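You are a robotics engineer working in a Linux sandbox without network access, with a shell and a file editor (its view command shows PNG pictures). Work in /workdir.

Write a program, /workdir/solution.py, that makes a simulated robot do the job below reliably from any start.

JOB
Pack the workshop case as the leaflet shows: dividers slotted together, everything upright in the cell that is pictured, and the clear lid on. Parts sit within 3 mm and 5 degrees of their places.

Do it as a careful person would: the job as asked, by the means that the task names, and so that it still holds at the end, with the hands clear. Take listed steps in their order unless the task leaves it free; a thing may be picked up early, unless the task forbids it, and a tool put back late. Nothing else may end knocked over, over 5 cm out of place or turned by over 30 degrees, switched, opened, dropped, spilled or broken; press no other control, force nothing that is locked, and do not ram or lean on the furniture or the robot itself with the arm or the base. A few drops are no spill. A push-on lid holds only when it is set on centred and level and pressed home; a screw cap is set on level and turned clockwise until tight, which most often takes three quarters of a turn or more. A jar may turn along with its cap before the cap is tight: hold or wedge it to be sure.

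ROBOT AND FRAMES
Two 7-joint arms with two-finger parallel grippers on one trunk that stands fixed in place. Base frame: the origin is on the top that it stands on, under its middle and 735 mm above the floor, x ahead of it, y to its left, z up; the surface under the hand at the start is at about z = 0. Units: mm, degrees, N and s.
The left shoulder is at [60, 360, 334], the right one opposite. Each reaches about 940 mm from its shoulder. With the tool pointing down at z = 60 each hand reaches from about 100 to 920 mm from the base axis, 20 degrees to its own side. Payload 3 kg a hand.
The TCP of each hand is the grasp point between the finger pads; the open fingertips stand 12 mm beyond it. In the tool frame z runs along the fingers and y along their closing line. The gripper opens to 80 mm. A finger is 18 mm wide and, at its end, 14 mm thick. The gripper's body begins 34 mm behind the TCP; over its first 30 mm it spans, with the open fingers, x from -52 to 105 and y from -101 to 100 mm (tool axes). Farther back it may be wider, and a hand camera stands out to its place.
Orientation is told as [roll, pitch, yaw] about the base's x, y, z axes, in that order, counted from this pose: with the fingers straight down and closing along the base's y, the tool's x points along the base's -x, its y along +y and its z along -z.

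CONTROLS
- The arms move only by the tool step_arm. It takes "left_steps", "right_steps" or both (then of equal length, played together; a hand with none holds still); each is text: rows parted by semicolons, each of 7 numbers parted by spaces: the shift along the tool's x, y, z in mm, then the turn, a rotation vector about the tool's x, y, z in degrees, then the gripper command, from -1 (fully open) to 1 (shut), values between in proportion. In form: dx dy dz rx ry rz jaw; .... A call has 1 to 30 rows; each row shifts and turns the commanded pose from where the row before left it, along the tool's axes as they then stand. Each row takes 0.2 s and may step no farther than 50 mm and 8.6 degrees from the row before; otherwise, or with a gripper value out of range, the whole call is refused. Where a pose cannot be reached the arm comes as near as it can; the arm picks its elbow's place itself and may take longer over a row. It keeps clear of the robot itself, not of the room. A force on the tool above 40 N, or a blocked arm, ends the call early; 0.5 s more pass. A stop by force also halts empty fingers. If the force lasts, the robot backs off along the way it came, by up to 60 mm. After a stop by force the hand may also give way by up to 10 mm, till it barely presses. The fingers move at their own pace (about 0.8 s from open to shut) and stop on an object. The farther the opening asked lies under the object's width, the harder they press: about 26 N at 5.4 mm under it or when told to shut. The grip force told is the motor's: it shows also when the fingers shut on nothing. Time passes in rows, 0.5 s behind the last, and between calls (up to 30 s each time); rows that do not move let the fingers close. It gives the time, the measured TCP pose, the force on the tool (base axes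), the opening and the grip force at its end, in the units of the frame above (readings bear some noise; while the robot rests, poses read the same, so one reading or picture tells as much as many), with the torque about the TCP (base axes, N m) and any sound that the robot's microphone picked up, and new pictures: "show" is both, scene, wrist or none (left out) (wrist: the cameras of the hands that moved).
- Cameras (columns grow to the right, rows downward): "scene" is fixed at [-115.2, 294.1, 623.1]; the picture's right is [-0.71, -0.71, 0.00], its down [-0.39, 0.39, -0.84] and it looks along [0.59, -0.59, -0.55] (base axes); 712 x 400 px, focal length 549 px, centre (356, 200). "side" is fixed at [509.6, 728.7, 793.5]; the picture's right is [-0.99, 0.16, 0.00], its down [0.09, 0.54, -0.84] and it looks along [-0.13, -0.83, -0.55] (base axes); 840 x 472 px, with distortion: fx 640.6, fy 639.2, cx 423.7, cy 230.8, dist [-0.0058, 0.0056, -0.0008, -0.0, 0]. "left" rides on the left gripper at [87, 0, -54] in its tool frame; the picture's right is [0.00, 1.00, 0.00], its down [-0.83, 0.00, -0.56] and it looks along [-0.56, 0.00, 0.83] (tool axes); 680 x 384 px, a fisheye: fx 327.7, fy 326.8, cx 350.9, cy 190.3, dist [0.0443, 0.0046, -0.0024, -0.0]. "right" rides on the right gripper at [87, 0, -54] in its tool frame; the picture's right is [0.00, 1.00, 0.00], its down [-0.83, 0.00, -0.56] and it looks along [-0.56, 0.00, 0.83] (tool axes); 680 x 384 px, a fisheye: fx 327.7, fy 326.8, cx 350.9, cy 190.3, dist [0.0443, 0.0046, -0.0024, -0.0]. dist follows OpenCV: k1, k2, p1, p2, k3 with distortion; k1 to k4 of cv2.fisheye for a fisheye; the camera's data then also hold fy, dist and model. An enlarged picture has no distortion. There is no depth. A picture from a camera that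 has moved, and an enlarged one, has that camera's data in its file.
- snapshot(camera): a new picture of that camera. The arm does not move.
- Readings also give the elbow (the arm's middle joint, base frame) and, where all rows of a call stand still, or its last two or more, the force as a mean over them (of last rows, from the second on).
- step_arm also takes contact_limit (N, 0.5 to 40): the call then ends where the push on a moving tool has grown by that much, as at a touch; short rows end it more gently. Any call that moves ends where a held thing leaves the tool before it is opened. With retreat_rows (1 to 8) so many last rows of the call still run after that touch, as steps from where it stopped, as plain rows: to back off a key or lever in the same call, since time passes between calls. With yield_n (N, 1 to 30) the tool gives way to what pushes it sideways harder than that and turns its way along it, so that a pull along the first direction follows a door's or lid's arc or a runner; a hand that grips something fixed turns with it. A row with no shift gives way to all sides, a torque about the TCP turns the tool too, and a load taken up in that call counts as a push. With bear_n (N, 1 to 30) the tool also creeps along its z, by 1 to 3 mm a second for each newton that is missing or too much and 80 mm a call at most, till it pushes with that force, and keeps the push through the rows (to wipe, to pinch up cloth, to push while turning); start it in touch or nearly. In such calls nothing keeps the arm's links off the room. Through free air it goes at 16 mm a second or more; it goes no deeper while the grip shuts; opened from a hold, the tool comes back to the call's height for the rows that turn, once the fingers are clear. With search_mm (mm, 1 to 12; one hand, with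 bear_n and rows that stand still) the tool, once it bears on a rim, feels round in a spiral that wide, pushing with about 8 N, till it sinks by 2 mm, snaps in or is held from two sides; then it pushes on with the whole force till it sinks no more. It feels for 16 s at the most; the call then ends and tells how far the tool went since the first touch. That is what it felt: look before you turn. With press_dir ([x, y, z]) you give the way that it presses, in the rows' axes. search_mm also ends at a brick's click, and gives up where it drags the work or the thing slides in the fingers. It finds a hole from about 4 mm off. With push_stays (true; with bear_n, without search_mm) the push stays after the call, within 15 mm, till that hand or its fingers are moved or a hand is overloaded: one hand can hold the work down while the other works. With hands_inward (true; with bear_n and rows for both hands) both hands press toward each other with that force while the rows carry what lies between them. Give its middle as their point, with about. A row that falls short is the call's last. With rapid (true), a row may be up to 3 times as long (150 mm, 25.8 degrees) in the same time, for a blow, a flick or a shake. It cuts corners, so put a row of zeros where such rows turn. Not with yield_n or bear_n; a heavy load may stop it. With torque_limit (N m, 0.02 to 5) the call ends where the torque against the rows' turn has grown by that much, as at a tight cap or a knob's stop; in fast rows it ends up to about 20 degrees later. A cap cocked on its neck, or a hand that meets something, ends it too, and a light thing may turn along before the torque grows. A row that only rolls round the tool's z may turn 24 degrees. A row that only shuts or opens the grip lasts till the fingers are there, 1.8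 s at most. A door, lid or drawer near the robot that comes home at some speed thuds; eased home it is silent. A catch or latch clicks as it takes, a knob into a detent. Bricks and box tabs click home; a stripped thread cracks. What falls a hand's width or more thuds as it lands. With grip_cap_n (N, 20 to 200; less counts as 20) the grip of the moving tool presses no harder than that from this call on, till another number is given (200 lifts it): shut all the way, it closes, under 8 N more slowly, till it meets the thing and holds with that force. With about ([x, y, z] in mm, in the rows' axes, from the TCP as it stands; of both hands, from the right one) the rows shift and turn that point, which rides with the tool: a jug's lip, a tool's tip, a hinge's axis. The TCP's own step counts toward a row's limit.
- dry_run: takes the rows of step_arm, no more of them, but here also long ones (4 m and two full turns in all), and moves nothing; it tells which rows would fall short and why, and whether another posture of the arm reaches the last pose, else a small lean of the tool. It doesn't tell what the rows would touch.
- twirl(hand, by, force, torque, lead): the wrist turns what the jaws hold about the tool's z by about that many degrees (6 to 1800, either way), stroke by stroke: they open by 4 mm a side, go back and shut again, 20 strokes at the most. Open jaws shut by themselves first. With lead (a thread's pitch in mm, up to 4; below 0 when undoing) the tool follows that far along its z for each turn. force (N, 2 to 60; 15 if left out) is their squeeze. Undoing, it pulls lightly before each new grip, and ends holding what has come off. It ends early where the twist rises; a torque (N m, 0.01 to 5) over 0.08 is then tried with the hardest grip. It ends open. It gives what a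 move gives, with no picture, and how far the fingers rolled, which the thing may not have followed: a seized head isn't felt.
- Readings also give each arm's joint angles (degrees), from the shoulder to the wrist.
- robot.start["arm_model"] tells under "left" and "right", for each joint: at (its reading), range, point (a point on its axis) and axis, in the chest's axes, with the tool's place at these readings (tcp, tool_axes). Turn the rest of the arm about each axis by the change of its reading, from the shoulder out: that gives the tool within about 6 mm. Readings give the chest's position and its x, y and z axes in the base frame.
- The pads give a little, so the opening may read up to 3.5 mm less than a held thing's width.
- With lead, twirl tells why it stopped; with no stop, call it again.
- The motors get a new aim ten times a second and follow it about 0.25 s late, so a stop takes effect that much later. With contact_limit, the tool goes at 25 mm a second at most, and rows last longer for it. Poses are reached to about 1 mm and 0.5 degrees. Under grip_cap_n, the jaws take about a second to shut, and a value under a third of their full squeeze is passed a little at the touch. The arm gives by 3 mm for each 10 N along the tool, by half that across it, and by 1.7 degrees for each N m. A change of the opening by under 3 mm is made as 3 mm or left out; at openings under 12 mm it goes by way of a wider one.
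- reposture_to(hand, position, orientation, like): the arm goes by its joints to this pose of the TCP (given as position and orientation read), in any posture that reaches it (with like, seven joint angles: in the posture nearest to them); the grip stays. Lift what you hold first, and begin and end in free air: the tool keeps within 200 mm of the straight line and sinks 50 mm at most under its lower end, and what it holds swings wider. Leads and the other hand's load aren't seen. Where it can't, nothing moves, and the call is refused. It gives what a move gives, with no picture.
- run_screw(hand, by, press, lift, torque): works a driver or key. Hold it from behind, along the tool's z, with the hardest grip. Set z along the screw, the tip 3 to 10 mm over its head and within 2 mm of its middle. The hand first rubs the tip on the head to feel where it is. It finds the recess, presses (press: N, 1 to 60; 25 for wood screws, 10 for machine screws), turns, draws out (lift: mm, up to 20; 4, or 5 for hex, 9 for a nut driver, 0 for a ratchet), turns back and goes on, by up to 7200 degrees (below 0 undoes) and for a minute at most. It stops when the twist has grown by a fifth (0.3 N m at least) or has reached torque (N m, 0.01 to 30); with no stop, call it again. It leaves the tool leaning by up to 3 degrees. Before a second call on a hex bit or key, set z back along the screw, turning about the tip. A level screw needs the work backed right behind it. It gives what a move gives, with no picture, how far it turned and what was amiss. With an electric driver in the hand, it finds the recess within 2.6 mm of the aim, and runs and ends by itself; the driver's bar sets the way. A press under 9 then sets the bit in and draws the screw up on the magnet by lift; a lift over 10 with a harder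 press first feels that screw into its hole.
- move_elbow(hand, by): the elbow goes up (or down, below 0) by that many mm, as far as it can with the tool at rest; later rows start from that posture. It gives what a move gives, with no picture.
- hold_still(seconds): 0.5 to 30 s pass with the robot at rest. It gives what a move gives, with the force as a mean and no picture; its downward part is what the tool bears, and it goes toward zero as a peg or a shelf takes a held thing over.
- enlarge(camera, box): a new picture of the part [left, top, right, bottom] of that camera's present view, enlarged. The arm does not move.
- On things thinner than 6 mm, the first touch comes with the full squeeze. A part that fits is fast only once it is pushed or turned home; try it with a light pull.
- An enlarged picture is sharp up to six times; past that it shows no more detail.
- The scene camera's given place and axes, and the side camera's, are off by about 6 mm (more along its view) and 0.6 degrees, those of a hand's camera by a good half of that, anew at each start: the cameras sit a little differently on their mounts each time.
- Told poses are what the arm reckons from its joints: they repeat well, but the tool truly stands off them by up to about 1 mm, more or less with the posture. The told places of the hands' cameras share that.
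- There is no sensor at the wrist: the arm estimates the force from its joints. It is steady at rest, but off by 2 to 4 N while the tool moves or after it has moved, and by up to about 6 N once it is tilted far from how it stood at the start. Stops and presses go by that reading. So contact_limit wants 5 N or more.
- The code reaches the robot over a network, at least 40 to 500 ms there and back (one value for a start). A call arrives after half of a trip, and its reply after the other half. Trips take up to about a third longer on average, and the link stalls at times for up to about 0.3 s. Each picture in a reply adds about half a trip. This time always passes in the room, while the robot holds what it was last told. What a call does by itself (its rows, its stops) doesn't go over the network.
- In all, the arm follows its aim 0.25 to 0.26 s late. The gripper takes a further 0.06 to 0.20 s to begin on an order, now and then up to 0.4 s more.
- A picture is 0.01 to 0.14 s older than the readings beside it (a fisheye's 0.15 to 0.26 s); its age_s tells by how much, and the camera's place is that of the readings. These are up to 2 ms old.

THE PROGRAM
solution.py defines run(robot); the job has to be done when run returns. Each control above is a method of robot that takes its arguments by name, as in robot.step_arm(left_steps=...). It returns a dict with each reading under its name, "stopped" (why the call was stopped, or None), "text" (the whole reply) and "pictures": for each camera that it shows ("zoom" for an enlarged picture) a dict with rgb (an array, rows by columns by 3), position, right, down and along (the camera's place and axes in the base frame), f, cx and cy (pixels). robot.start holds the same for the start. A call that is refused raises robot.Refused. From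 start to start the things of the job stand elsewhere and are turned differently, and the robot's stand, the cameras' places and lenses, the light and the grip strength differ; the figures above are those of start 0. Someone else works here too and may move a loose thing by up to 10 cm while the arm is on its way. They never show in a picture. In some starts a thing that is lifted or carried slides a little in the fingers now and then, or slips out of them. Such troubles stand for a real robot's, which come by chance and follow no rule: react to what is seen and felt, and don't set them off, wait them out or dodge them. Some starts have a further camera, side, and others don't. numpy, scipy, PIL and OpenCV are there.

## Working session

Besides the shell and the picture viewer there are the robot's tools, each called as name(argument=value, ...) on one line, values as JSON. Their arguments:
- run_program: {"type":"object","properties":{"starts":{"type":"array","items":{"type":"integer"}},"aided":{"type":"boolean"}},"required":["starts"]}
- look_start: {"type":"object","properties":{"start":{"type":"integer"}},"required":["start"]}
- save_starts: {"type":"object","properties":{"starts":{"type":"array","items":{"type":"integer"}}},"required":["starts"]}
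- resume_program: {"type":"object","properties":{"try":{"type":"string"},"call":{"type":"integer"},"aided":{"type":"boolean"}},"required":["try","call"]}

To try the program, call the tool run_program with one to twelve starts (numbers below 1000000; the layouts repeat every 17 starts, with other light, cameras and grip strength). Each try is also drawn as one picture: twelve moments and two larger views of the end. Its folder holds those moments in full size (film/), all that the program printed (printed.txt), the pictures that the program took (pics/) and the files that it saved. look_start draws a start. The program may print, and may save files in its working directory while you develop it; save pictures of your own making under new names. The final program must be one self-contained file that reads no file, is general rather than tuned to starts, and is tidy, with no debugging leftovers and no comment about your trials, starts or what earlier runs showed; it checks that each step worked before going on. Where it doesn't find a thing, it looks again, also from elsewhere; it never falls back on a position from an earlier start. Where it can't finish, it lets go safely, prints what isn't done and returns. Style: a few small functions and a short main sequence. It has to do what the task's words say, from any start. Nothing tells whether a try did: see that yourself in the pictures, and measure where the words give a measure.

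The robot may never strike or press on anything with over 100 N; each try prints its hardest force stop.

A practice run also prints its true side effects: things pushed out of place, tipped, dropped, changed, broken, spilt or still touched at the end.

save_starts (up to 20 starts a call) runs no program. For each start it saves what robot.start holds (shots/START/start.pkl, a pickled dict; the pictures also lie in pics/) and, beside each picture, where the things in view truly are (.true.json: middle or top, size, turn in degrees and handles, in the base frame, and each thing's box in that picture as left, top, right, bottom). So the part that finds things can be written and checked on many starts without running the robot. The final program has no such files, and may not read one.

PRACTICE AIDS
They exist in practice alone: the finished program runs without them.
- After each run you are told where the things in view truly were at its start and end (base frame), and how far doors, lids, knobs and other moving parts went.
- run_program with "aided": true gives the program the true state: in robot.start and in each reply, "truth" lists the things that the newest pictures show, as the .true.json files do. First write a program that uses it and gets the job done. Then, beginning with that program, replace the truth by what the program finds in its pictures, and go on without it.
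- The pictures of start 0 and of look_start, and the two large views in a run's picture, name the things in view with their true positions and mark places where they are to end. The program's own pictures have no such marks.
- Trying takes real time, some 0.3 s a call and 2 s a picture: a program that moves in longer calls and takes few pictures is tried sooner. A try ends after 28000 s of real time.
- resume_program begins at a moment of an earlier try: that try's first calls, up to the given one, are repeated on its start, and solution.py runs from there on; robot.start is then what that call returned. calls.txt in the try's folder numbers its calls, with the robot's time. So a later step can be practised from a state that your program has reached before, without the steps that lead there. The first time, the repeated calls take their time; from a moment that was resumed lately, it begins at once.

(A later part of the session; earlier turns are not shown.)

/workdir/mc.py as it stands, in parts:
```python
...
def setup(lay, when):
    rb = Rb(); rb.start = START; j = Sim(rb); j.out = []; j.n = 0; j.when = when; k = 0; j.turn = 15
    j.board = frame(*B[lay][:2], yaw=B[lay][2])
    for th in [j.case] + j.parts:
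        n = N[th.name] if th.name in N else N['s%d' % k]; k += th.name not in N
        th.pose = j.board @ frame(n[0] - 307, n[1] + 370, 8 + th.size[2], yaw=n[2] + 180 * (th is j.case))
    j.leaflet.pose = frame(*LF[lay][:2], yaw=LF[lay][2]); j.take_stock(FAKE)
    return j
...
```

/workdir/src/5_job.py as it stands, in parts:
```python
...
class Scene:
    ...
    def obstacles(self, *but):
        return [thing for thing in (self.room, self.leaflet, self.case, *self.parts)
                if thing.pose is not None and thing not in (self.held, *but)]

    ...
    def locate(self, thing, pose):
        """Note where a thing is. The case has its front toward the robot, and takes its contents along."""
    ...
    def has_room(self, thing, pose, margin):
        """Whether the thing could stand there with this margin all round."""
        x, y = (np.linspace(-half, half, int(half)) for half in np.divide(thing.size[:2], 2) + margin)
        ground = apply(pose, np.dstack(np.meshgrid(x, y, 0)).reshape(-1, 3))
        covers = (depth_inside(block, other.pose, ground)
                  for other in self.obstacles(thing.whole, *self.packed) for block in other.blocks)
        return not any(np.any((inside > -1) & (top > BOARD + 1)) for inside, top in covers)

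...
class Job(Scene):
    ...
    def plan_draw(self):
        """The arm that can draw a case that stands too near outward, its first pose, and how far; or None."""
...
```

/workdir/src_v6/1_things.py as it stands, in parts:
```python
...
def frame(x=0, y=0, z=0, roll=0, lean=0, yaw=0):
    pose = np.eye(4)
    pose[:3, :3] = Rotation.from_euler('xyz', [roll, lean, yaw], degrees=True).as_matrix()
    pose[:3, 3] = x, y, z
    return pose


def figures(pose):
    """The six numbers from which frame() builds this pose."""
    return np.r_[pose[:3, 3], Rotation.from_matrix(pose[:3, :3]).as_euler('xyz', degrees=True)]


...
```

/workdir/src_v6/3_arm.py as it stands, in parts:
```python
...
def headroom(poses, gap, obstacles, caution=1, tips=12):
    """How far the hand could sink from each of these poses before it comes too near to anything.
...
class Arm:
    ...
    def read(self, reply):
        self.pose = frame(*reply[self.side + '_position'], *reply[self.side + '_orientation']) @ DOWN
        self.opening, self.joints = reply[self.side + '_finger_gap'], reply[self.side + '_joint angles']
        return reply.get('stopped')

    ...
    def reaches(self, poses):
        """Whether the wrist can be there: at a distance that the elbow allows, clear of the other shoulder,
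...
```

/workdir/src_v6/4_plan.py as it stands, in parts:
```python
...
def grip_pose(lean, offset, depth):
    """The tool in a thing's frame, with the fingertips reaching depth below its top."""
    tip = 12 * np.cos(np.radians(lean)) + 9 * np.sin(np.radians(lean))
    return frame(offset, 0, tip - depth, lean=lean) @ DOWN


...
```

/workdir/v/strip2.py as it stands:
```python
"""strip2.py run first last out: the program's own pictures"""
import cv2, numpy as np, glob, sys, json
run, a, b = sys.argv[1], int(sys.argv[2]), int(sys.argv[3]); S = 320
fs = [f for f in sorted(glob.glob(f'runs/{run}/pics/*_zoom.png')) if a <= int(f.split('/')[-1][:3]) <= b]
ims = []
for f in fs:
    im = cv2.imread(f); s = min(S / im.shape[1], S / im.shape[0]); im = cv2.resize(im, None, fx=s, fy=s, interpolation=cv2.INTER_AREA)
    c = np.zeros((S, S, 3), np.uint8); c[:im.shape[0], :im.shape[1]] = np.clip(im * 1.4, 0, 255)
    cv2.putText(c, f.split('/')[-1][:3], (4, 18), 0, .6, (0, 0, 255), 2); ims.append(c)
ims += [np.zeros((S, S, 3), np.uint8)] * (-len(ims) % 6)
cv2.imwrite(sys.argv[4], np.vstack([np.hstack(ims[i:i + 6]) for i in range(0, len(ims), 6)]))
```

```bash
cd /workdir && cat src/1_things.py src/3_arm.py; head -40 runs/049_start514/calls.txt | cut -c1-200
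```

```text
"""Pack the workshop case as its leaflet shows.

Lengths are in mm, angles in degrees, poses are 4x4 matrices in the base frame.
Things are found by fitting their outlines to pictures from the hand cameras.
"""
from collections import namedtuple
from copy import copy
from itertools import chain, islice, permutations, product
from operator import itemgetter

import cv2
import numpy as np
from numpy.linalg import inv, norm
from scipy import fft
from scipy.ndimage import gaussian_filter1d
from scipy.optimize import least_squares
from scipy.spatial.transform import Rotation

BOARD = 8           # height of the work board
WALL = -700         # y of the wall to the right
CASE_DEPTH = 28     # from the case's rim down to its floor
PITCH = 56          # from one cell to the next
CASE_DISTANCE = 285  # nearer to the robot than this, the hands hardly get at the case
DOWN = np.diag([-1., 1., -1., 1.])
DICE = np.random.default_rng(0)


class Trouble(Exception):
    """A step did not work."""


# ---------------------------------------------------------------- geometry

def frame(x=0, y=0, z=0, roll=0, lean=0, yaw=0):
    pose = np.eye(4)
    pose[:3, :3] = Rotation.from_euler('xyz', [roll, lean, yaw], degrees=True).as_matrix()
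    pose[:3, 3] = x, y, z
    return pose


def figures(pose):
    """The six numbers from which frame() builds this pose."""
    return np.r_[pose[:3, 3], Rotation.from_matrix(pose[:3, :3]).as_euler('xyz', degrees=True)]


def apply(pose, points):
    return points @ np.swapaxes(pose[..., :3, :3], -1, -2) + pose[..., None, :3, 3]


def raised(pose, by):
    return frame(z=by) @ pose


def backed(tool, by):
    """The tool's pose so far back along the steepest line that runs between its fingers."""
    up = np.cross(tool[:3, 1], np.cross((0, 0, 1), tool[:3, 1]))
    return frame(*by * up / norm(up)) @ tool


def slant(pose):
    return np.degrees(np.arccos(np.clip(pose[2, 2], -1, 1)))


QUARTER_TURNS = np.array([frame(0, 0, 0, roll, lean, yaw) for yaw in range(0, 360, 90)
                          for roll, lean in ((0, 0), (90, 0), (180, 0), (270, 0), (0, 90), (0, 270))])


# ---------------------------------------------------------------- things

def line(start, end, normal, count):
    """Points of an edge, each with the direction that leads off the thing's face."""
    share = (np.arange(count)[:, None] + .5) / count
    return np.c_[(1 - share) * start + share * end, np.tile(normal, (count, 1))]


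def rectangle(length, width, x=0, z=0, out=1, spacing=3):
    a, b = length / 2, width / 2
    along, across = max(3, int(length / spacing)), max(3, int(width / spacing))
    keep = min(a - 1.5, a * .95), max(b - 1.5, b * .5)
    return np.vstack([edge for s in (-1, 1) for edge in (
        line((x - keep[0], s * b, z), (x + keep[0], s * b, z), (0, s * out, 0), along),
        line((x + s * a, -keep[1], z), (x + s * a, keep[1], z), (s * out, 0, 0), across))])


def circle(diameter, out=1, start=0, end=360):
    angle = np.radians(np.arange(start + 3, end, 6))
    radial = np.c_[np.cos(angle), np.sin(angle), 0 * angle]
    return np.c_[radial * diameter / 2, radial * out]


def surface(size, drum=False):
    """A skin all over a box or a drum.

    Each row: a point, its outward direction times its share, and how it shows the thing's own colour and white.
    """
    faces = []
    for axis, side in product(range(3), (-1, 1)):
        ticks = [(np.arange(n) + .5) / n - .5 for n in np.maximum(np.array(size) // 5, 2)]
        ticks[axis] = side / 2
        spots = np.stack(np.meshgrid(*ticks), -1).reshape(-1, 3)
        normals = np.tile(np.eye(3)[axis] * side * np.prod(size) / size[axis] / len(spots), (len(spots), 1))
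        if drum and axis < 2:
            angle = np.pi / 2 * (axis + 1 - side + spots[:, 1 - axis])
            spots[:, :2] = np.c_[np.cos(angle), np.sin(angle)] / 2
            normals[:, :2] = spots[:, :2] * norm(normals[0]) * np.pi / 2
        face = np.c_[(spots - (0, 0, .5)) * size, normals / 2000, np.tile((1, 0), (len(spots), 1))]
        faces.append(face[norm(spots[:, :2], axis=1) < (.51 if drum else 1)])
    return np.vstack(faces)


def seam(edges, weight=1):
    """A skin along the edges of a level face: just inside it has the thing's colour, just outside it has not."""
    return np.vstack([np.c_[edges[:, :3] + out * edges[:, 3:],
                            np.tile((0, 0, weight / len(edges), colour, 0), (len(edges), 1))]
                      for out, colour in ((-1.3, 1), (1.3, -1.15))])


def hue(degrees, saturation):
    """A tint: turns a picture into a map in which faces of this colour are bright."""
    def tint(rgb):
        h, s, v = cv2.split(cv2.cvtColor(rgb, cv2.COLOR_RGB2HSV))
        off = np.abs((h - degrees + 180) % 360 - 180)
        return v * np.clip(2 - off / 14, 0, 1) * np.clip(5 * s / saturation - 3, 0, 1)
    return tint


def blend(*weights):
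    return lambda rgb: rgb @ np.float32(weights)


def brightness(rgb):
    return rgb.max(-1)


WOOD, GREEN = blend(1, .3, -.3), hue(147, .68)


class Thing:
    """A rigid thing. Its pose is the middle of its top, with x along its length.

    tint, edges: how it is found when it stands upright; skin: how it is found when it has fallen.
    symmetry: the least turn after which it is the same again.
    blocks: its solid parts as (x, y, length, width, top, corner radius, slope).
    offsets, depths, turns: where along it, how far down and in which directions it may be gripped.
    """
    pose = place = flat = None
    astray = False      # it has fallen, or is not known to stand upright
    sheet = False       # it is so low that the fingertips have to go down to what it lies on
    poise = .01         # how much it speaks for a pose that the right side is up

    def __init__(self, name, size, tint, edges, symmetry, skin=None, blocks=None, offsets=(0,), depths=(12,)):
        self.name, self.size, self.tint, self.edges, self.skin = name, size, tint, edges, skin
        self.symmetry, self.round, self.coloured = symmetry, symmetry < 90, symmetry <= 90
        self.blocks = blocks or [(0, 0, *size[:2], 0, size[0] / 2 * self.round, 0)]
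        self.width, self.thin, self.small = self.blocks[0][3], min(size) == 3, size[0] < 60
        self.offsets, self.depths = offsets, depths
        self.turns = np.arange(0, 360, min(symmetry, 90) if self.small else 180)
        self.whole, self.shift = self, frame()

    def corners(self, margin=0):
        """The corners of the top, in the thing's own frame."""
        return np.array([(x * (self.size[0] / 2 + margin), y * (self.size[1] / 2 + margin), self.edges[:, 2].min())
                         for x, y in product((-1, 1), repeat=2)])

    def box(self, pose):
        """What cannot be seen through when the thing has this pose: the pose of its middle, and its size."""
        height = -self.blocks[-1][4] or self.size[2]
        return pose @ frame(z=-height / 2), (*self.blocks[0][2:4], height)

    def at(self, pose):
        """This thing as it would be at another pose."""
        other = copy(self)
        other.pose = pose
        return other

    def extent(self, turn):
        """Its size along the axes of a frame that is turned against it."""
        axes = np.abs(turn[:3, :3].T)
        if self.round:
            axes[:, :2] = norm(axes[:, :2], axis=1, keepdims=True) / 2
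        return (axes @ self.size).round(1)

    def stand_in(self, turn, offsets, depths):
        """An upright box that stands for this thing with another side up, to plan a grip with."""
        size = self.extent(turn)
        other = Thing(self.name, size, self.tint, rectangle(*size[:2]), 360, None, None, offsets, depths)
        other.whole, other.shift = self.whole, frame(z=-self.size[2] / 2) @ turn @ frame(z=size[2] / 2)
        other.small, other.sheet, other.turns = False, self.thin and slant(turn) > 45, np.array([0, 180])
        return other if self.pose is None else other.at(self.pose @ other.shift)


def cell(column, row, top):
    """A pose in the case: columns count from the left, row 1 is the far one, -1 the near one."""
    return frame((column - 1.5) * PITCH, row * PITCH / 2, top - CASE_DEPTH)


def make_case():
    rim = np.vstack([rectangle(232.9, 120.8), rectangle(221, 109, out=-1)])
    walls = [wall for s in (-1, 1) for wall in (
        (0, s * 59.5, 241, 10, 0, 0, 0), (s * 115.5, 0, 10, 129, 0, 0, 0))]
    return Thing('case', (241, 129, 34), WOOD, rim, 180, None, walls + [(0, 0, 241, 129, -CASE_DEPTH, 0, 0)])


def make_divider(name, length, notches, notched_edge, offsets):
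    """notched_edge is 1 where the notches are cut into the top edge, -1 where into the bottom edge."""
    def outline(width, count):
        return [edge for s in (-1, 1) for edge in (
            line((-length / 2, s * width / 2, 0), (length / 2, s * width / 2, 0), (0, s, 0), 24),
            line((s * length / 2, 1 - width / 2, 0), (s * length / 2, width / 2 - 1, 0), (s, 0, 0), count))]

    sides, gaps = rectangle(length, 3), notches if notched_edge > 0 else ()
    edges = [sides[[all(abs(x - gap) > 4 for gap in gaps) for x in sides[:, 0]]]]
    for s in (-1, 1):
        edges.append(line((s * length / 2, -.8, 0), (s * length / 2, .8, 0), (s, 0, 0), 9))
        edges += [line((x - s * 2.1, -.8, -1.2), (x - s * 2.1, .8, -1.2), (s, 0, 0), 3) for x in gaps]
    divider = Thing(name, (length, 3, 28), WOOD, np.vstack(edges), 180, seam(np.vstack(outline(3, 4)), .75),
                    None, offsets, (16,))
    cuts = [line((x - s * 1.7, 2 * notched_edge, 0), (x - s * 1.7, 13 * notched_edge, 0), (s, 0, 0), 3 // len(notches))
            for x, s in product(notches, (-1, 1))]
    divider.flat = divider.stand_in(frame(roll=90), np.arange(length / 2 - 6, 30, -4), (3,))
    divider.flat.skin, divider.flat.turns = seam(np.vstack(outline(28, 10) + cuts)), np.array([0])
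    return divider


def make_cube(name, tint):
    return Thing(name, (50, 50, 46), tint, rectangle(49.6, 49.6), 90, surface((50, 50, 46)), None, (0, 8, -8), (14, 9))


def make_tub(name, tint):
    skin = surface((50, 50, 45), drum=True)
    skin[skin[:, 2] < -9, 6:] = 0, .6
    return Thing(name, (50, 50, 45), tint, circle(49.3), 15, skin, depths=(14, 9))


def make_roll(name, tint):
    edges, skin = np.vstack([circle(49.1), circle(28.6, out=-1)[::2]]), surface((50, 50, 22), drum=True)
    skin[norm(skin[:, :2], axis=1) < 14, 6] = -1
    skin[skin[:, 5] == 0, 6:] = .7
    return Thing(name, (50, 50, 22), tint, edges, 15, skin, depths=(8,))


def make_timer():
    across = np.array([np.cos(np.radians(198)), np.sin(np.radians(198)), 0])
    dial = np.vstack([circle(40), circle(33.4, -1, 96, 192), line((0, 5, 0), (0, 15, 0), (-1, 0, 0), 15),
                      line(5 * across, 15 * across, np.cross(across, (0, 0, 1)), 15)])
    skin = surface((50, 50, 40))
    skin[norm(skin[:, :3], axis=1) < 20, 6:] = 0, 1
    return Thing('timer', (50, 50, 40), blend(0, .5, .5), dial, 360, skin, None, (0, 8, -8), (12, 9))


def make_lid():
    outline = np.vstack([rectangle(79.4, 13.4, spacing=1.5), rectangle(241, 129, z=-24, out=-1, spacing=5)])
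    handle, feet = surface((80, 14, 24)), np.pad(list(product((-120, 120), (-64, 64), (-57,))), ((0, 0), (0, 5)))
    lid = Thing('lid', (241, 129, 57), blend(0, -.3, -.7), outline, 180, np.vstack([handle[handle[:, 5] >= 0], feet]),
                [(0, 0, 80, 14, 0, 0, 0), (0, 0, 241, 129, -24, 0, 0)], (0, 14, 28), (18,))
    lid.poise = .6
    return lid


def make_parts():
    """What goes into the case, in the leaflet's order, each with its place in the case."""
    plan = [
        (make_divider('long divider', 226, (-PITCH, 0, PITCH), 1, (28, -28)), frame()),
        *[(make_divider('short divider', 114, (0,), -1, (24, 30, -28)), frame(x, yaw=90)) for x in (-PITCH, 0, PITCH)],
        (make_cube('pink cube', hue(320, .3)), cell(0, 1, 46)),
        (make_cube('yellow cube', hue(57, .65)), cell(1, 1, 46)),
        (make_cube('green cube', GREEN), cell(2, 1, 46)),
        (make_cube('blue cube', hue(223, .72)), cell(3, 1, 46)),
        (make_tub('pin tub', hue(26, .66)), cell(0, -1, 45)),
        (make_timer(), cell(1, -1, 40)),
        (make_roll('red roll', hue(0, .58)), cell(2, -1, 22)),
        (make_tub('magnet tub', hue(262, .42)), cell(3, -1, 45)),
        (make_roll('green roll', GREEN), cell(2, -1, 44)),
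        (make_lid(), frame(z=49))]
    for part, place in plan:
        part.place = place
    return [part for part, _ in plan]


def make_leaflet():
    """The leaflet leans back from its foot, whose middle is its pose; x leads away from the robot."""
    slope, edges = np.tan(np.radians(70)), []
    for inset, out in ((0, 1), (7, -1), (9, 1)):    # the paper's edge and both sides of a printed line
        edges.append(line((inset / slope, -200, inset), (inset / slope, 200, inset), (-out, 0, 0), 50))
        for z, s in product((25, 55, 85), (-1, 1)):
            y = s * (210 - inset)
            edges.append(line((z / slope - 6, y, z), (z / slope + 6, y, z), (0, s * out, 0), 8))
    return Thing('leaflet', (0, 420, -BOARD), blend(1, .5, -.5), np.vstack(edges), 360, None,
                 [(51, 0, 102, 420, 140, 0, slope), (152, 0, 100, 420, 280, 0, 0)])


def make_room():
    """What never moves: the wall, the right arm's pedestal and the workplace next to this one."""
    room = Thing('room', (0, 0, 0), None, None, 360, None, [
        (400, 0, 1000, 1600, BOARD, 0, 0), (400, WALL - 100, 1000, 200, 2000, 0, 0),
        (60, -360, 204, 204, 500, 102, 0), (400, 213, 500, 400, 115, 0, 0)])
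    room.pose = frame()
    return room


# ---------------------------------------------------------------- arms

def hand_points():
    """Points on the hand in the tool frame: x, y, z, the finger they ride on, the room they need."""
    profile = [*product((-9, 0, 9), (12, 8, 4, 0, -6, -12, -17, -21, -25)), *product((-6, -3, 3, 6), (12,))]
    points = [(x, side * y, z, side, 1.5) for side, (x, z) in product((-1, 1), profile)
              for y in np.linspace(0, np.interp(z, (-25, -6), (26, 14)), 5)]
    shell = [(side * x, y, z) for side in (-1, 1) for x, z in ((19, -34), (30, -52), (30, -95), (20, -135))
             for y in np.linspace(-101, 101, 15)]
    shell += [(x, y, z) for x, z in ((-52, -45), (-52, -80), (-38, -45), (105, -58), (86, -41), (70, -62))
              for y in (-17, 0, 17)]
    shell += [(46 * np.cos(a), 46 * np.sin(a), z) for a in np.radians(range(0, 360, 45))
              for z in (-110, -170, -230, -280)]
    return np.vstack([points, np.c_[shell, np.tile((0, 4), (len(shell), 1))]])


HAND = hand_points()


def headroom(poses, gap, obstacles, caution=1, tips=12):
    """How far the hand could sink from each of these poses before it comes too near to anything.

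    The fingers count only as far as tips beyond the grasp point.
    """
    points = apply(poses, np.minimum(HAND[:, :3], (np.inf, np.inf, tips)) + np.outer(HAND[:, 3], (0, gap / 2, 0)))
    margin, room = HAND[:, 4] * caution, np.full(poses.shape[:-2], np.inf)
    for thing in obstacles:
        for block in thing.blocks:
            inside, top = depth_inside(block, thing.pose, points)
            over = np.where(inside > -margin, points[..., 2] - top - margin * (1 + block[-1]), np.inf)
            room = np.minimum(room, over.min(-1))
    return room


def rows_between(start, end, jaw, step):
    turn = Rotation.from_matrix(start[:3, :3].T @ end[:3, :3]).as_rotvec(degrees=True)
    shift = start[:3, :3].T @ (end[:3, 3] - start[:3, 3])
    count = max(1, int(np.ceil(max(norm(shift) / step, norm(turn) / 8))))
    back = [Rotation.from_rotvec(-turn * i / count, degrees=True) for i in range(count)]
    return [' '.join(f'{v:.3f}' for v in (*b.apply(shift) / count, *turn / count, jaw)) for b in back]


class Arm:
    def __init__(self, robot, side, shoulder, headings, rest, open_air, outlooks, meeting):
        self.robot, self.side, self.headings, self.outlooks = robot, side, headings, outlooks
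        self.shoulder, self.rest, self.open_air = np.array(shoulder), rest @ DOWN, np.array(open_air)
        self.meeting = meeting          # where it holds a divider out to the other hand
        self.gap, self.mount, self.calibrated = 80, np.eye(4), False
        self.load = self.grip = None    # the thing held, and its pose in the tool frame
        self.read(robot.start)
        self.lens = robot.start['pictures'][side]
        self.eye = inv(self.pose) @ camera_pose(self.lens)

    def read(self, reply):
        self.pose = frame(*reply[self.side + '_position'], *reply[self.side + '_orientation']) @ DOWN
        self.opening, self.joints = reply[self.side + '_finger_gap'], reply[self.side + '_joint angles']
        return reply.get('stopped')

    def heading(self, poses):
        """The way the hand leans, counted within the range that its wrist can turn."""
        yaw = np.degrees(np.arctan2(-poses[..., 0, 1], poses[..., 1, 1]))
        middle = np.mean(self.headings)
        return (yaw - middle + 180) % 360 - 180 + middle

    def reaches(self, poses):
        """Whether the wrist can be there: at a distance that the elbow allows, clear of the other shoulder,
        and on the left high enough for the forearm to pass over the workplace next to this one."""
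        axis = poses[..., :3, 2]
        wrist = poses[..., :3, 3] - 207 * axis - self.shoulder
        along = np.sum(wrist * axis, -1)
        stretch = np.hypot(along, norm(wrist - along[..., None] * axis, axis=-1) - 88)
        heading = self.heading(poses)
        clear = norm(wrist - (0, -780 * np.sign(self.shoulder[1]), 0), axis=-1) > 242
        clear &= (self.side == 'right') | (wrist[..., 2] + self.shoulder[2] > 175)
        return clear & (stretch > 218) & (stretch < 695) & (heading > self.headings[0]) & (heading < self.headings[1])

    def move(self, *poses, step=45, **limits):
        """Go straight from pose to pose. Returns why the arm stopped early, or None."""
        poses = self.pose, *poses
        rows = [row for start, end in zip(poses, poses[1:])
                for row in rows_between(start, end, 1 - self.gap / 40, step)]
        for first in range(0, len(rows), 30):
            steps = {self.side + '_steps': ';'.join(rows[first:first + 30])}
            stopped = self.read(self.robot.step_arm(**steps, **limits))
            if stopped:
                return stopped

    def go(self, *poses):
        stopped = self.move(*poses)
        if not stopped and norm((self.pose - poses[-1])[:3, 3]) > 3:    # it was pressing on something at first
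            stopped = self.move(poses[-1])
        if self.load and not self.holds():
            raise Trouble(f'the {self.load.name} has left the hand')
        if stopped or norm((self.pose - poses[-1])[:3, 3]) > 6:
            raise Trouble(f'the {self.side} arm did not get where it should: {stopped or "out of reach"}')

    def touch_down(self, goal, further=3):
        """Sink to the goal and a little further, or until something is met. Returns how far above it the tool is."""
        if not self.move(backed(goal, 8), step=5, contact_limit=7):
            self.move(backed(goal, -further), step=1, contact_limit=7)
        return (self.pose - goal)[2, 3]

    def nearest_clear(self, pose, obstacles):
        """This pose, drawn toward open air until the arm reaches it and touches nothing."""
        for _ in range(60):
            if self.reaches(pose) and headroom(pose, self.opening, obstacles) > 0:
                break
            away = self.open_air - pose[:3, 3]
            pose = frame(*4 * away / (norm(away) + 1e-9)) @ pose
        return pose

    def straighten(self):
        """Bring an elbow that has swung sideways back over the line from the shoulder to the wrist."""
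        x, y, z, *angles = figures(self.pose @ DOWN).tolist()
        self.read(self.robot.reposture_to(hand=self.side, position=[x, y, z], orientation=angles,
                                          like=[0, -15, 0, 148, 0, 66, 0]))

    def travel(self, goal, obstacles, height=140):
        """Go up, over and down to the goal; toward the wall, with the elbow upright."""
        if self.side == 'right' and goal[1, 3] < WALL + 250 and abs(self.joints[2]) > 30:
            self.travel(frame(*self.open_air + DICE.uniform(0, 50, 3), lean=20) @ DOWN, obstacles)
            self.straighten()
        start, end = (np.r_[figures(p @ DOWN)[:5], self.heading(p)] for p in (self.pose, goal))
        start[2], end[2] = max(start[2], height), max(end[2], height)
        count = 2 + int(max(norm((end - start)[:3]) / 44, norm((end - start)[3:]) / 7.5))
        way = [self.nearest_clear(frame(*spot) @ DOWN, obstacles) for spot in np.linspace(start, end, count)]
        self.go(raised(self.pose, np.clip(height - self.pose[2, 3], 0, 45)), *way,
                raised(goal, np.clip(height - goal[2, 3], 0, 25)), goal)

    def set_gap(self, gap):
        self.gap = gap
        self.move(self.pose)
        self.read(self.robot.hold_still(seconds=.5))

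    def holds(self):
        return self.opening > .4 * self.load.width

    def grasp(self, thing, pose, grip):
        """Come down on the thing, which has this pose, and close the fingers on it."""
        goal = pose @ grip
        self.go(backed(goal, 45))
        if self.touch_down(goal, 3 * thing.sheet) > (1.8 if thing.sheet else 3):
            self.go(backed(goal, 45))
            raise Trouble(f'something is in the way of the {thing.name}')
        self.set_gap(0)
        self.load, self.grip = thing, inv(self.pose) @ pose
        self.grip[1, 3] = 0
        if not self.holds():
            raise Trouble(f'the fingers did not close on the {thing.name}')

    def release(self):
        self.set_gap(max(self.load.width + 7, 14))
        self.load = None
        self.go(raised(self.pose, 50))

    def look(self, points, at_load=False):
        """An enlarged picture from the hand's camera that takes in these points."""
        self.read(self.robot.hold_still(seconds=.5))
        local = apply(inv(self.pose @ self.eye), points)
        slopes = np.clip(local[:, :2] / np.maximum(local[:, 2:], 1), -1.6, (1.6, .9))
        half = min(np.ptp(slopes, axis=0).max() * .53 + .1, 1.3)
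        x, y = np.clip((slopes.min(0) + slopes.max(0)) / 2, (half - 1.35, -.55), (1.35 - half, .55))
        rays = np.array([(x - half, y), (x, y), (x + half, y)])
        radius = norm(rays, axis=1, keepdims=True) + 1e-9
        u, v = ((self.lens['cx'], self.lens['cy']) + 1.03 * self.lens['f'] * rays * np.arctan(radius) / radius).T
        box = [int(u[0]), int(v[1] - 5), int(u[2]), int(v[1] + 5)]
        hand = [(self.pose @ frame(z=-64), (42, 202, 60))]
        hand += [(self.pose @ frame(0, side * (self.opening / 2 + 10), -11), (18, 19, 46)) for side in (-1, 1)]
        if self.load and not at_load:
            hand.append(self.load.box(self.pose @ self.grip))
        return View(self.robot.enlarge(camera=self.side, box=box)['pictures']['zoom'], self.mount, hand)
1 0.8 s step_arm
2 1.6 s step_arm
3 5.5 s step_arm
4 7.9 s step_arm
5 8.9 s hold_still
6 9.0 s enlarge
7 20.8 s step_arm
8 21.8 s hold_still
9 21.9 s enlarge
10 24.9 s step_arm
11 26.0 s hold_still
12 26.0 s enlarge
13 30.5 s step_arm
14 31.5 s hold_still
15 31.6 s enlarge
16 34.6 s step_arm
17 35.7 s hold_still
18 35.7 s enlarge
19 37.9 s step_arm
20 39.0 s hold_still
21 39.0 s enlarge
22 41.2 s step_arm
23 42.3 s hold_still
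24 42.4 s enlarge
25 63.5 s step_arm
26 64.6 s hold_still
27 64.6 s enlarge
28 65.5 s step_arm
29 66.4 s step_arm
30 69.2 s step_arm
31 70.3 s hold_still
32 70.3 s enlarge
33 72.5 s step_arm
34 73.6 s hold_still
35 73.6 s enlarge
36 75.8 s step_arm
37 76.9 s hold_still
38 77.0 s enlarge
39 103.7 s step_arm
40 105.2 s reposture_to
```

```bash
cd /workdir && cat > v/c514.py <<'EOF'
import sys
sys.argv=['x','1']
exec(open('mc.py').read().split("if __name__")[0])
j=setup(4,-5)
print(figures(j.case.pose), j.plan_draw() and (j.plan_draw()[0].side, j.plan_draw()[2]))
for p in j.parts[:4]+[j.lid]: print(p.name, figures(p.pose).round(1))
for yaw in (-4,0,1.9,4):
    j.locate(j.case, frame(241,-343,42,yaw=-90+yaw))
    print('yaw',yaw,[ (s,j.has_room(j.case, j.case.pose@frame(y=s),4)) for s in range(44,-1,-4)])
    for arm in (j.right,j.left):
        print(arm.side,[(lean,bool(arm.reaches(st)),round(float(headroom(st,42,j.obstacles())))) for lean in range(0,53,8) for st in [j.case.pose @ frame(y=38, yaw=90) @ grip_pose(lean, 0, 12)]])
EOF
python3 v/c514.py; ls runs/049_start514/pics | head -30; python3 v/strip2.py 049_start514 0 14 v/a.png
```

```text
[ 263.  -375.    42.     0.     0.   -88.1] ('right', 22)
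long divider [ 352.5 -206.9   36.     0.     0.     1.9]
short divider [ 404.1 -105.2   36.     0.     0.     1.9]
short divider [ 405.8 -155.1   36.     0.     0.     1.9]
short divider [ 270.9 -159.6   36.     0.     0.     1.9]
lid [ 422.9 -369.7   65.     0.     0.   -88.1]
yaw -4 [(44, False), (40, False), (36, True), (32, True), (28, True), (24, True), (20, True), (16, True), (12, True), (8, True), (4, True), (0, True)]
right [(0, False, 14), (8, False, 15), (16, False, 14), (24, True, 13), (32, True, 11), (40, True, 9), (48, True, 6)]
left [(0, True, 14), (8, True, 15), (16, True, 14), (24, True, 13), (32, False, 11), (40, False, 9), (48, False, 6)]
yaw 0 [(44, False), (40, False), (36, False), (32, False), (28, False), (24, False), (20, False), (16, False), (12, False), (8, False), (4, False), (0, False)]
right [(0, False, 14), (8, False, 15), (16, False, 14), (24, True, 13), (32, True, 11), (40, True, 9), (48, True, 6)]
left [(0, True, 14), (8, True, 15), (16, True, 14), (24, True, 13), (32, False, 11), (40, False, 9), (48, False, 6)]
yaw 1.9 [(44, False), (40, False), (36, False), (32, False), (28, False), (24, False), (20, False), (16, False), (12, False), (8, False), (4, False), (0, False)]
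right [(0, False, 14), (8, False, 14), (16, False, 14), (24, True, 13), (32, True, 11), (40, True, 9), (48, True, 6)]
left [(0, True, 14), (8, True, 14), (16, True, 14), (24, True, 13), (32, True, 11), (40, False, 9), (48, False, 6)]
yaw 4 [(44, False), (40, False), (36, False), (32, False), (28, False), (24, False), (20, False), (16, False), (12, False), (8, False), (4, False), (0, False)]
right [(0, False, 14), (8, False, 15), (16, False, 14), (24, True, 13), (32, True, 11), (40, True, 9), (48, True, 6)]
left [(0, True, 14), (8, True, 15), (16, True, 14), (24, True, 13), (32, True, 11), (40, False, 9), (48, False, 6)]
000_left.json
000_left.png
000_right.json
000_right.png
000_scene.json
000_scene.png
000_side.json
000_side.png
007_zoom.json
007_zoom.png
011_zoom.json
011_zoom.png
015_zoom.json
015_zoom.png
019_zoom.json
019_zoom.png
022_zoom.json
022_zoom.png
026_zoom.json
026_zoom.png
029_zoom.json
029_zoom.png
033_zoom.json
033_zoom.png
039_zoom.json
039_zoom.png
042_zoom.json
042_zoom.png
046_zoom.json
046_zoom.png
```

```bash
cd /workdir && ls runs | wc -l; grep -l -E "case has been moved|case is not where|fingers do not get into" runs/*/printed.txt | while read f; do s=$(echo $f | sed 's/.*start\([0-9]*\).*/\1/'); echo "$f layout $((s%17)): $(grep -n -E 'case has been moved|case is not where|fingers do not get into' $f | head -3 | tr '\n' '|' | cut -c1-200)"; done; echo; grep -h -E "has been moved|is not where it was looked" runs/0[2-4]*/printed.txt | sed 's/^[0-9. ]*//' | sort | uniq -c | sort -rn | head -30
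```

```text
192
runs/017_start7/printed.txt layout 7: 1:the case is not where it was looked for|
runs/018_start7/printed.txt layout 7: 3:the case is not where it was looked for|4:the case is not where it was looked for|
runs/019_start8/printed.txt layout 8: 1:the case is not where it was looked for|
runs/022_start10/printed.txt layout 10: 1:the case is not where it was looked for|3:the case is not where it was looked for|4:the case is not where it was looked for|
runs/022_start11/printed.txt layout 11: 5:the case is not where it was looked for|6:the case is not where it was looked for|7:the case is not where it was looked for|
runs/022_start12/printed.txt layout 12: 2:the case is not where it was looked for|3:the case is not where it was looked for|4:the case is not where it was looked for|
runs/022_start13/printed.txt layout 13: 2:the case is not where it was looked for|3:the case is not where it was looked for|4:the case is not where it was looked for|
runs/022_start2/printed.txt layout 2: 1:the case is not where it was looked for|2:the case is not where it was looked for|
runs/022_start4/printed.txt layout 4: 3:the case is not where it was looked for|5:the case is not where it was looked for|6:the case is not where it was looked for|
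runs/029_start2/printed.txt layout 2: 1:the case has been moved|
runs/032_start6/printed.txt layout 6: 8:the case has been moved|
runs/033_start8/printed.txt layout 8: 4:the case has been moved|6:the case has been moved|
runs/035_start10/printed.txt layout 10: 14:the case is not where it was looked for|
runs/043_start9/printed.txt layout 9: 5:the case is not where it was looked for|6:the case is not where it was looked for|
runs/046_start409/printed.txt layout 1: 1:the case has been moved|
runs/049_start511/printed.txt layout 1: 1:the case is not where it was looked for|
runs/049_start514/printed.txt layout 4: 1:the case is not where it was looked for|

     44 the case is not where it was looked for
     14 the red roll is not where it was looked for
     11 the green cube is not where it was looked for
     11 the blue cube is not where it was looked for
      9 the pin tub is not where it was looked for
      8 the lid is not where it was looked for
      5 the green roll is not where it was looked for
      5 the case has been moved
      4 the timer is not where it was looked for
      4 the pink cube is not where it was looked for
      4 the blue cube has been moved
      3 the yellow cube is not where it was looked for
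      3 the short divider is not where it was looked for
      2 the magnet tub is not where it was looked for
      1 the timer has been moved
      1 the short divider has been moved short divider 174
      1 the short divider has been moved
      1 the lid has been moved lid 80
      1 the lid has been moved
      1 raise Trouble(f'the {thing.name} is not where it was looked for')
      1 <run_path>.Trouble: the yellow cube is not where it was looked for
```

View /workdir/v/a.png

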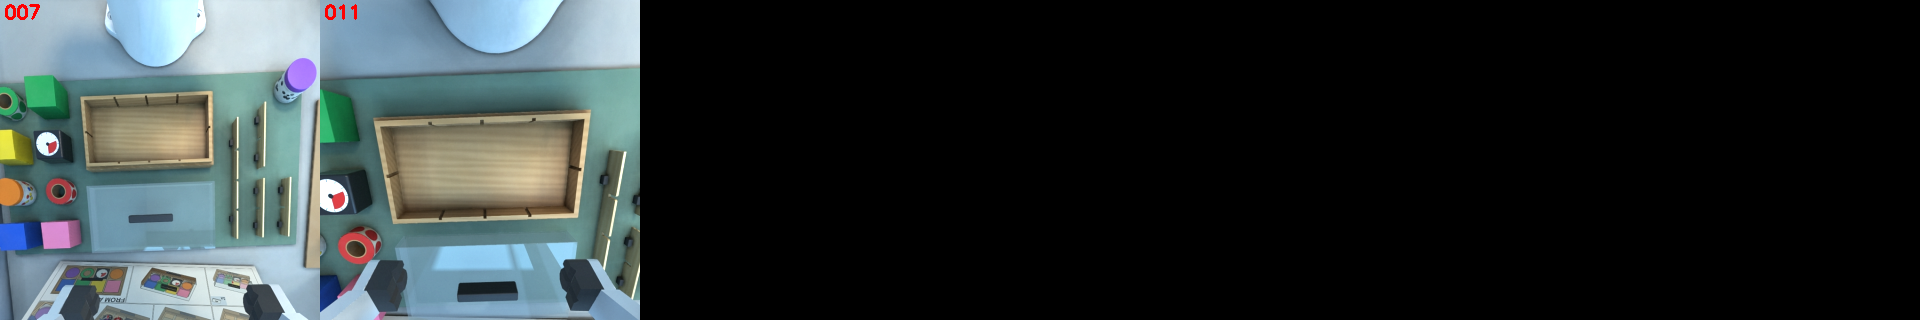

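```bash
cd /workdir && python3 v/strip2.py 049_start514 25 70 v/a.png; for r in 046_start409 049_start511; do cat runs/$r/printed.txt; done; ls runs/049_start511/pics/*zoom.png | head -20 | xargs -n1 basename | tr '\n' ' '
```

```text
the case has been moved
the green roll has left the hand
The case is packed and its lid is on.
the case is not where it was looked for
The case is packed and its lid is on.
007_zoom.png 011_zoom.png 015_zoom.png 019_zoom.png 023_zoom.png 027_zoom.png 030_zoom.png 034_zoom.png 040_zoom.png 044_zoom.png 047_zoom.png 053_zoom.png 057_zoom.png 060_zoom.png 064_zoom.png 077_zoom.png 079_zoom.png 082_zoom.png 084_zoom.png 098_zoom.png 
```

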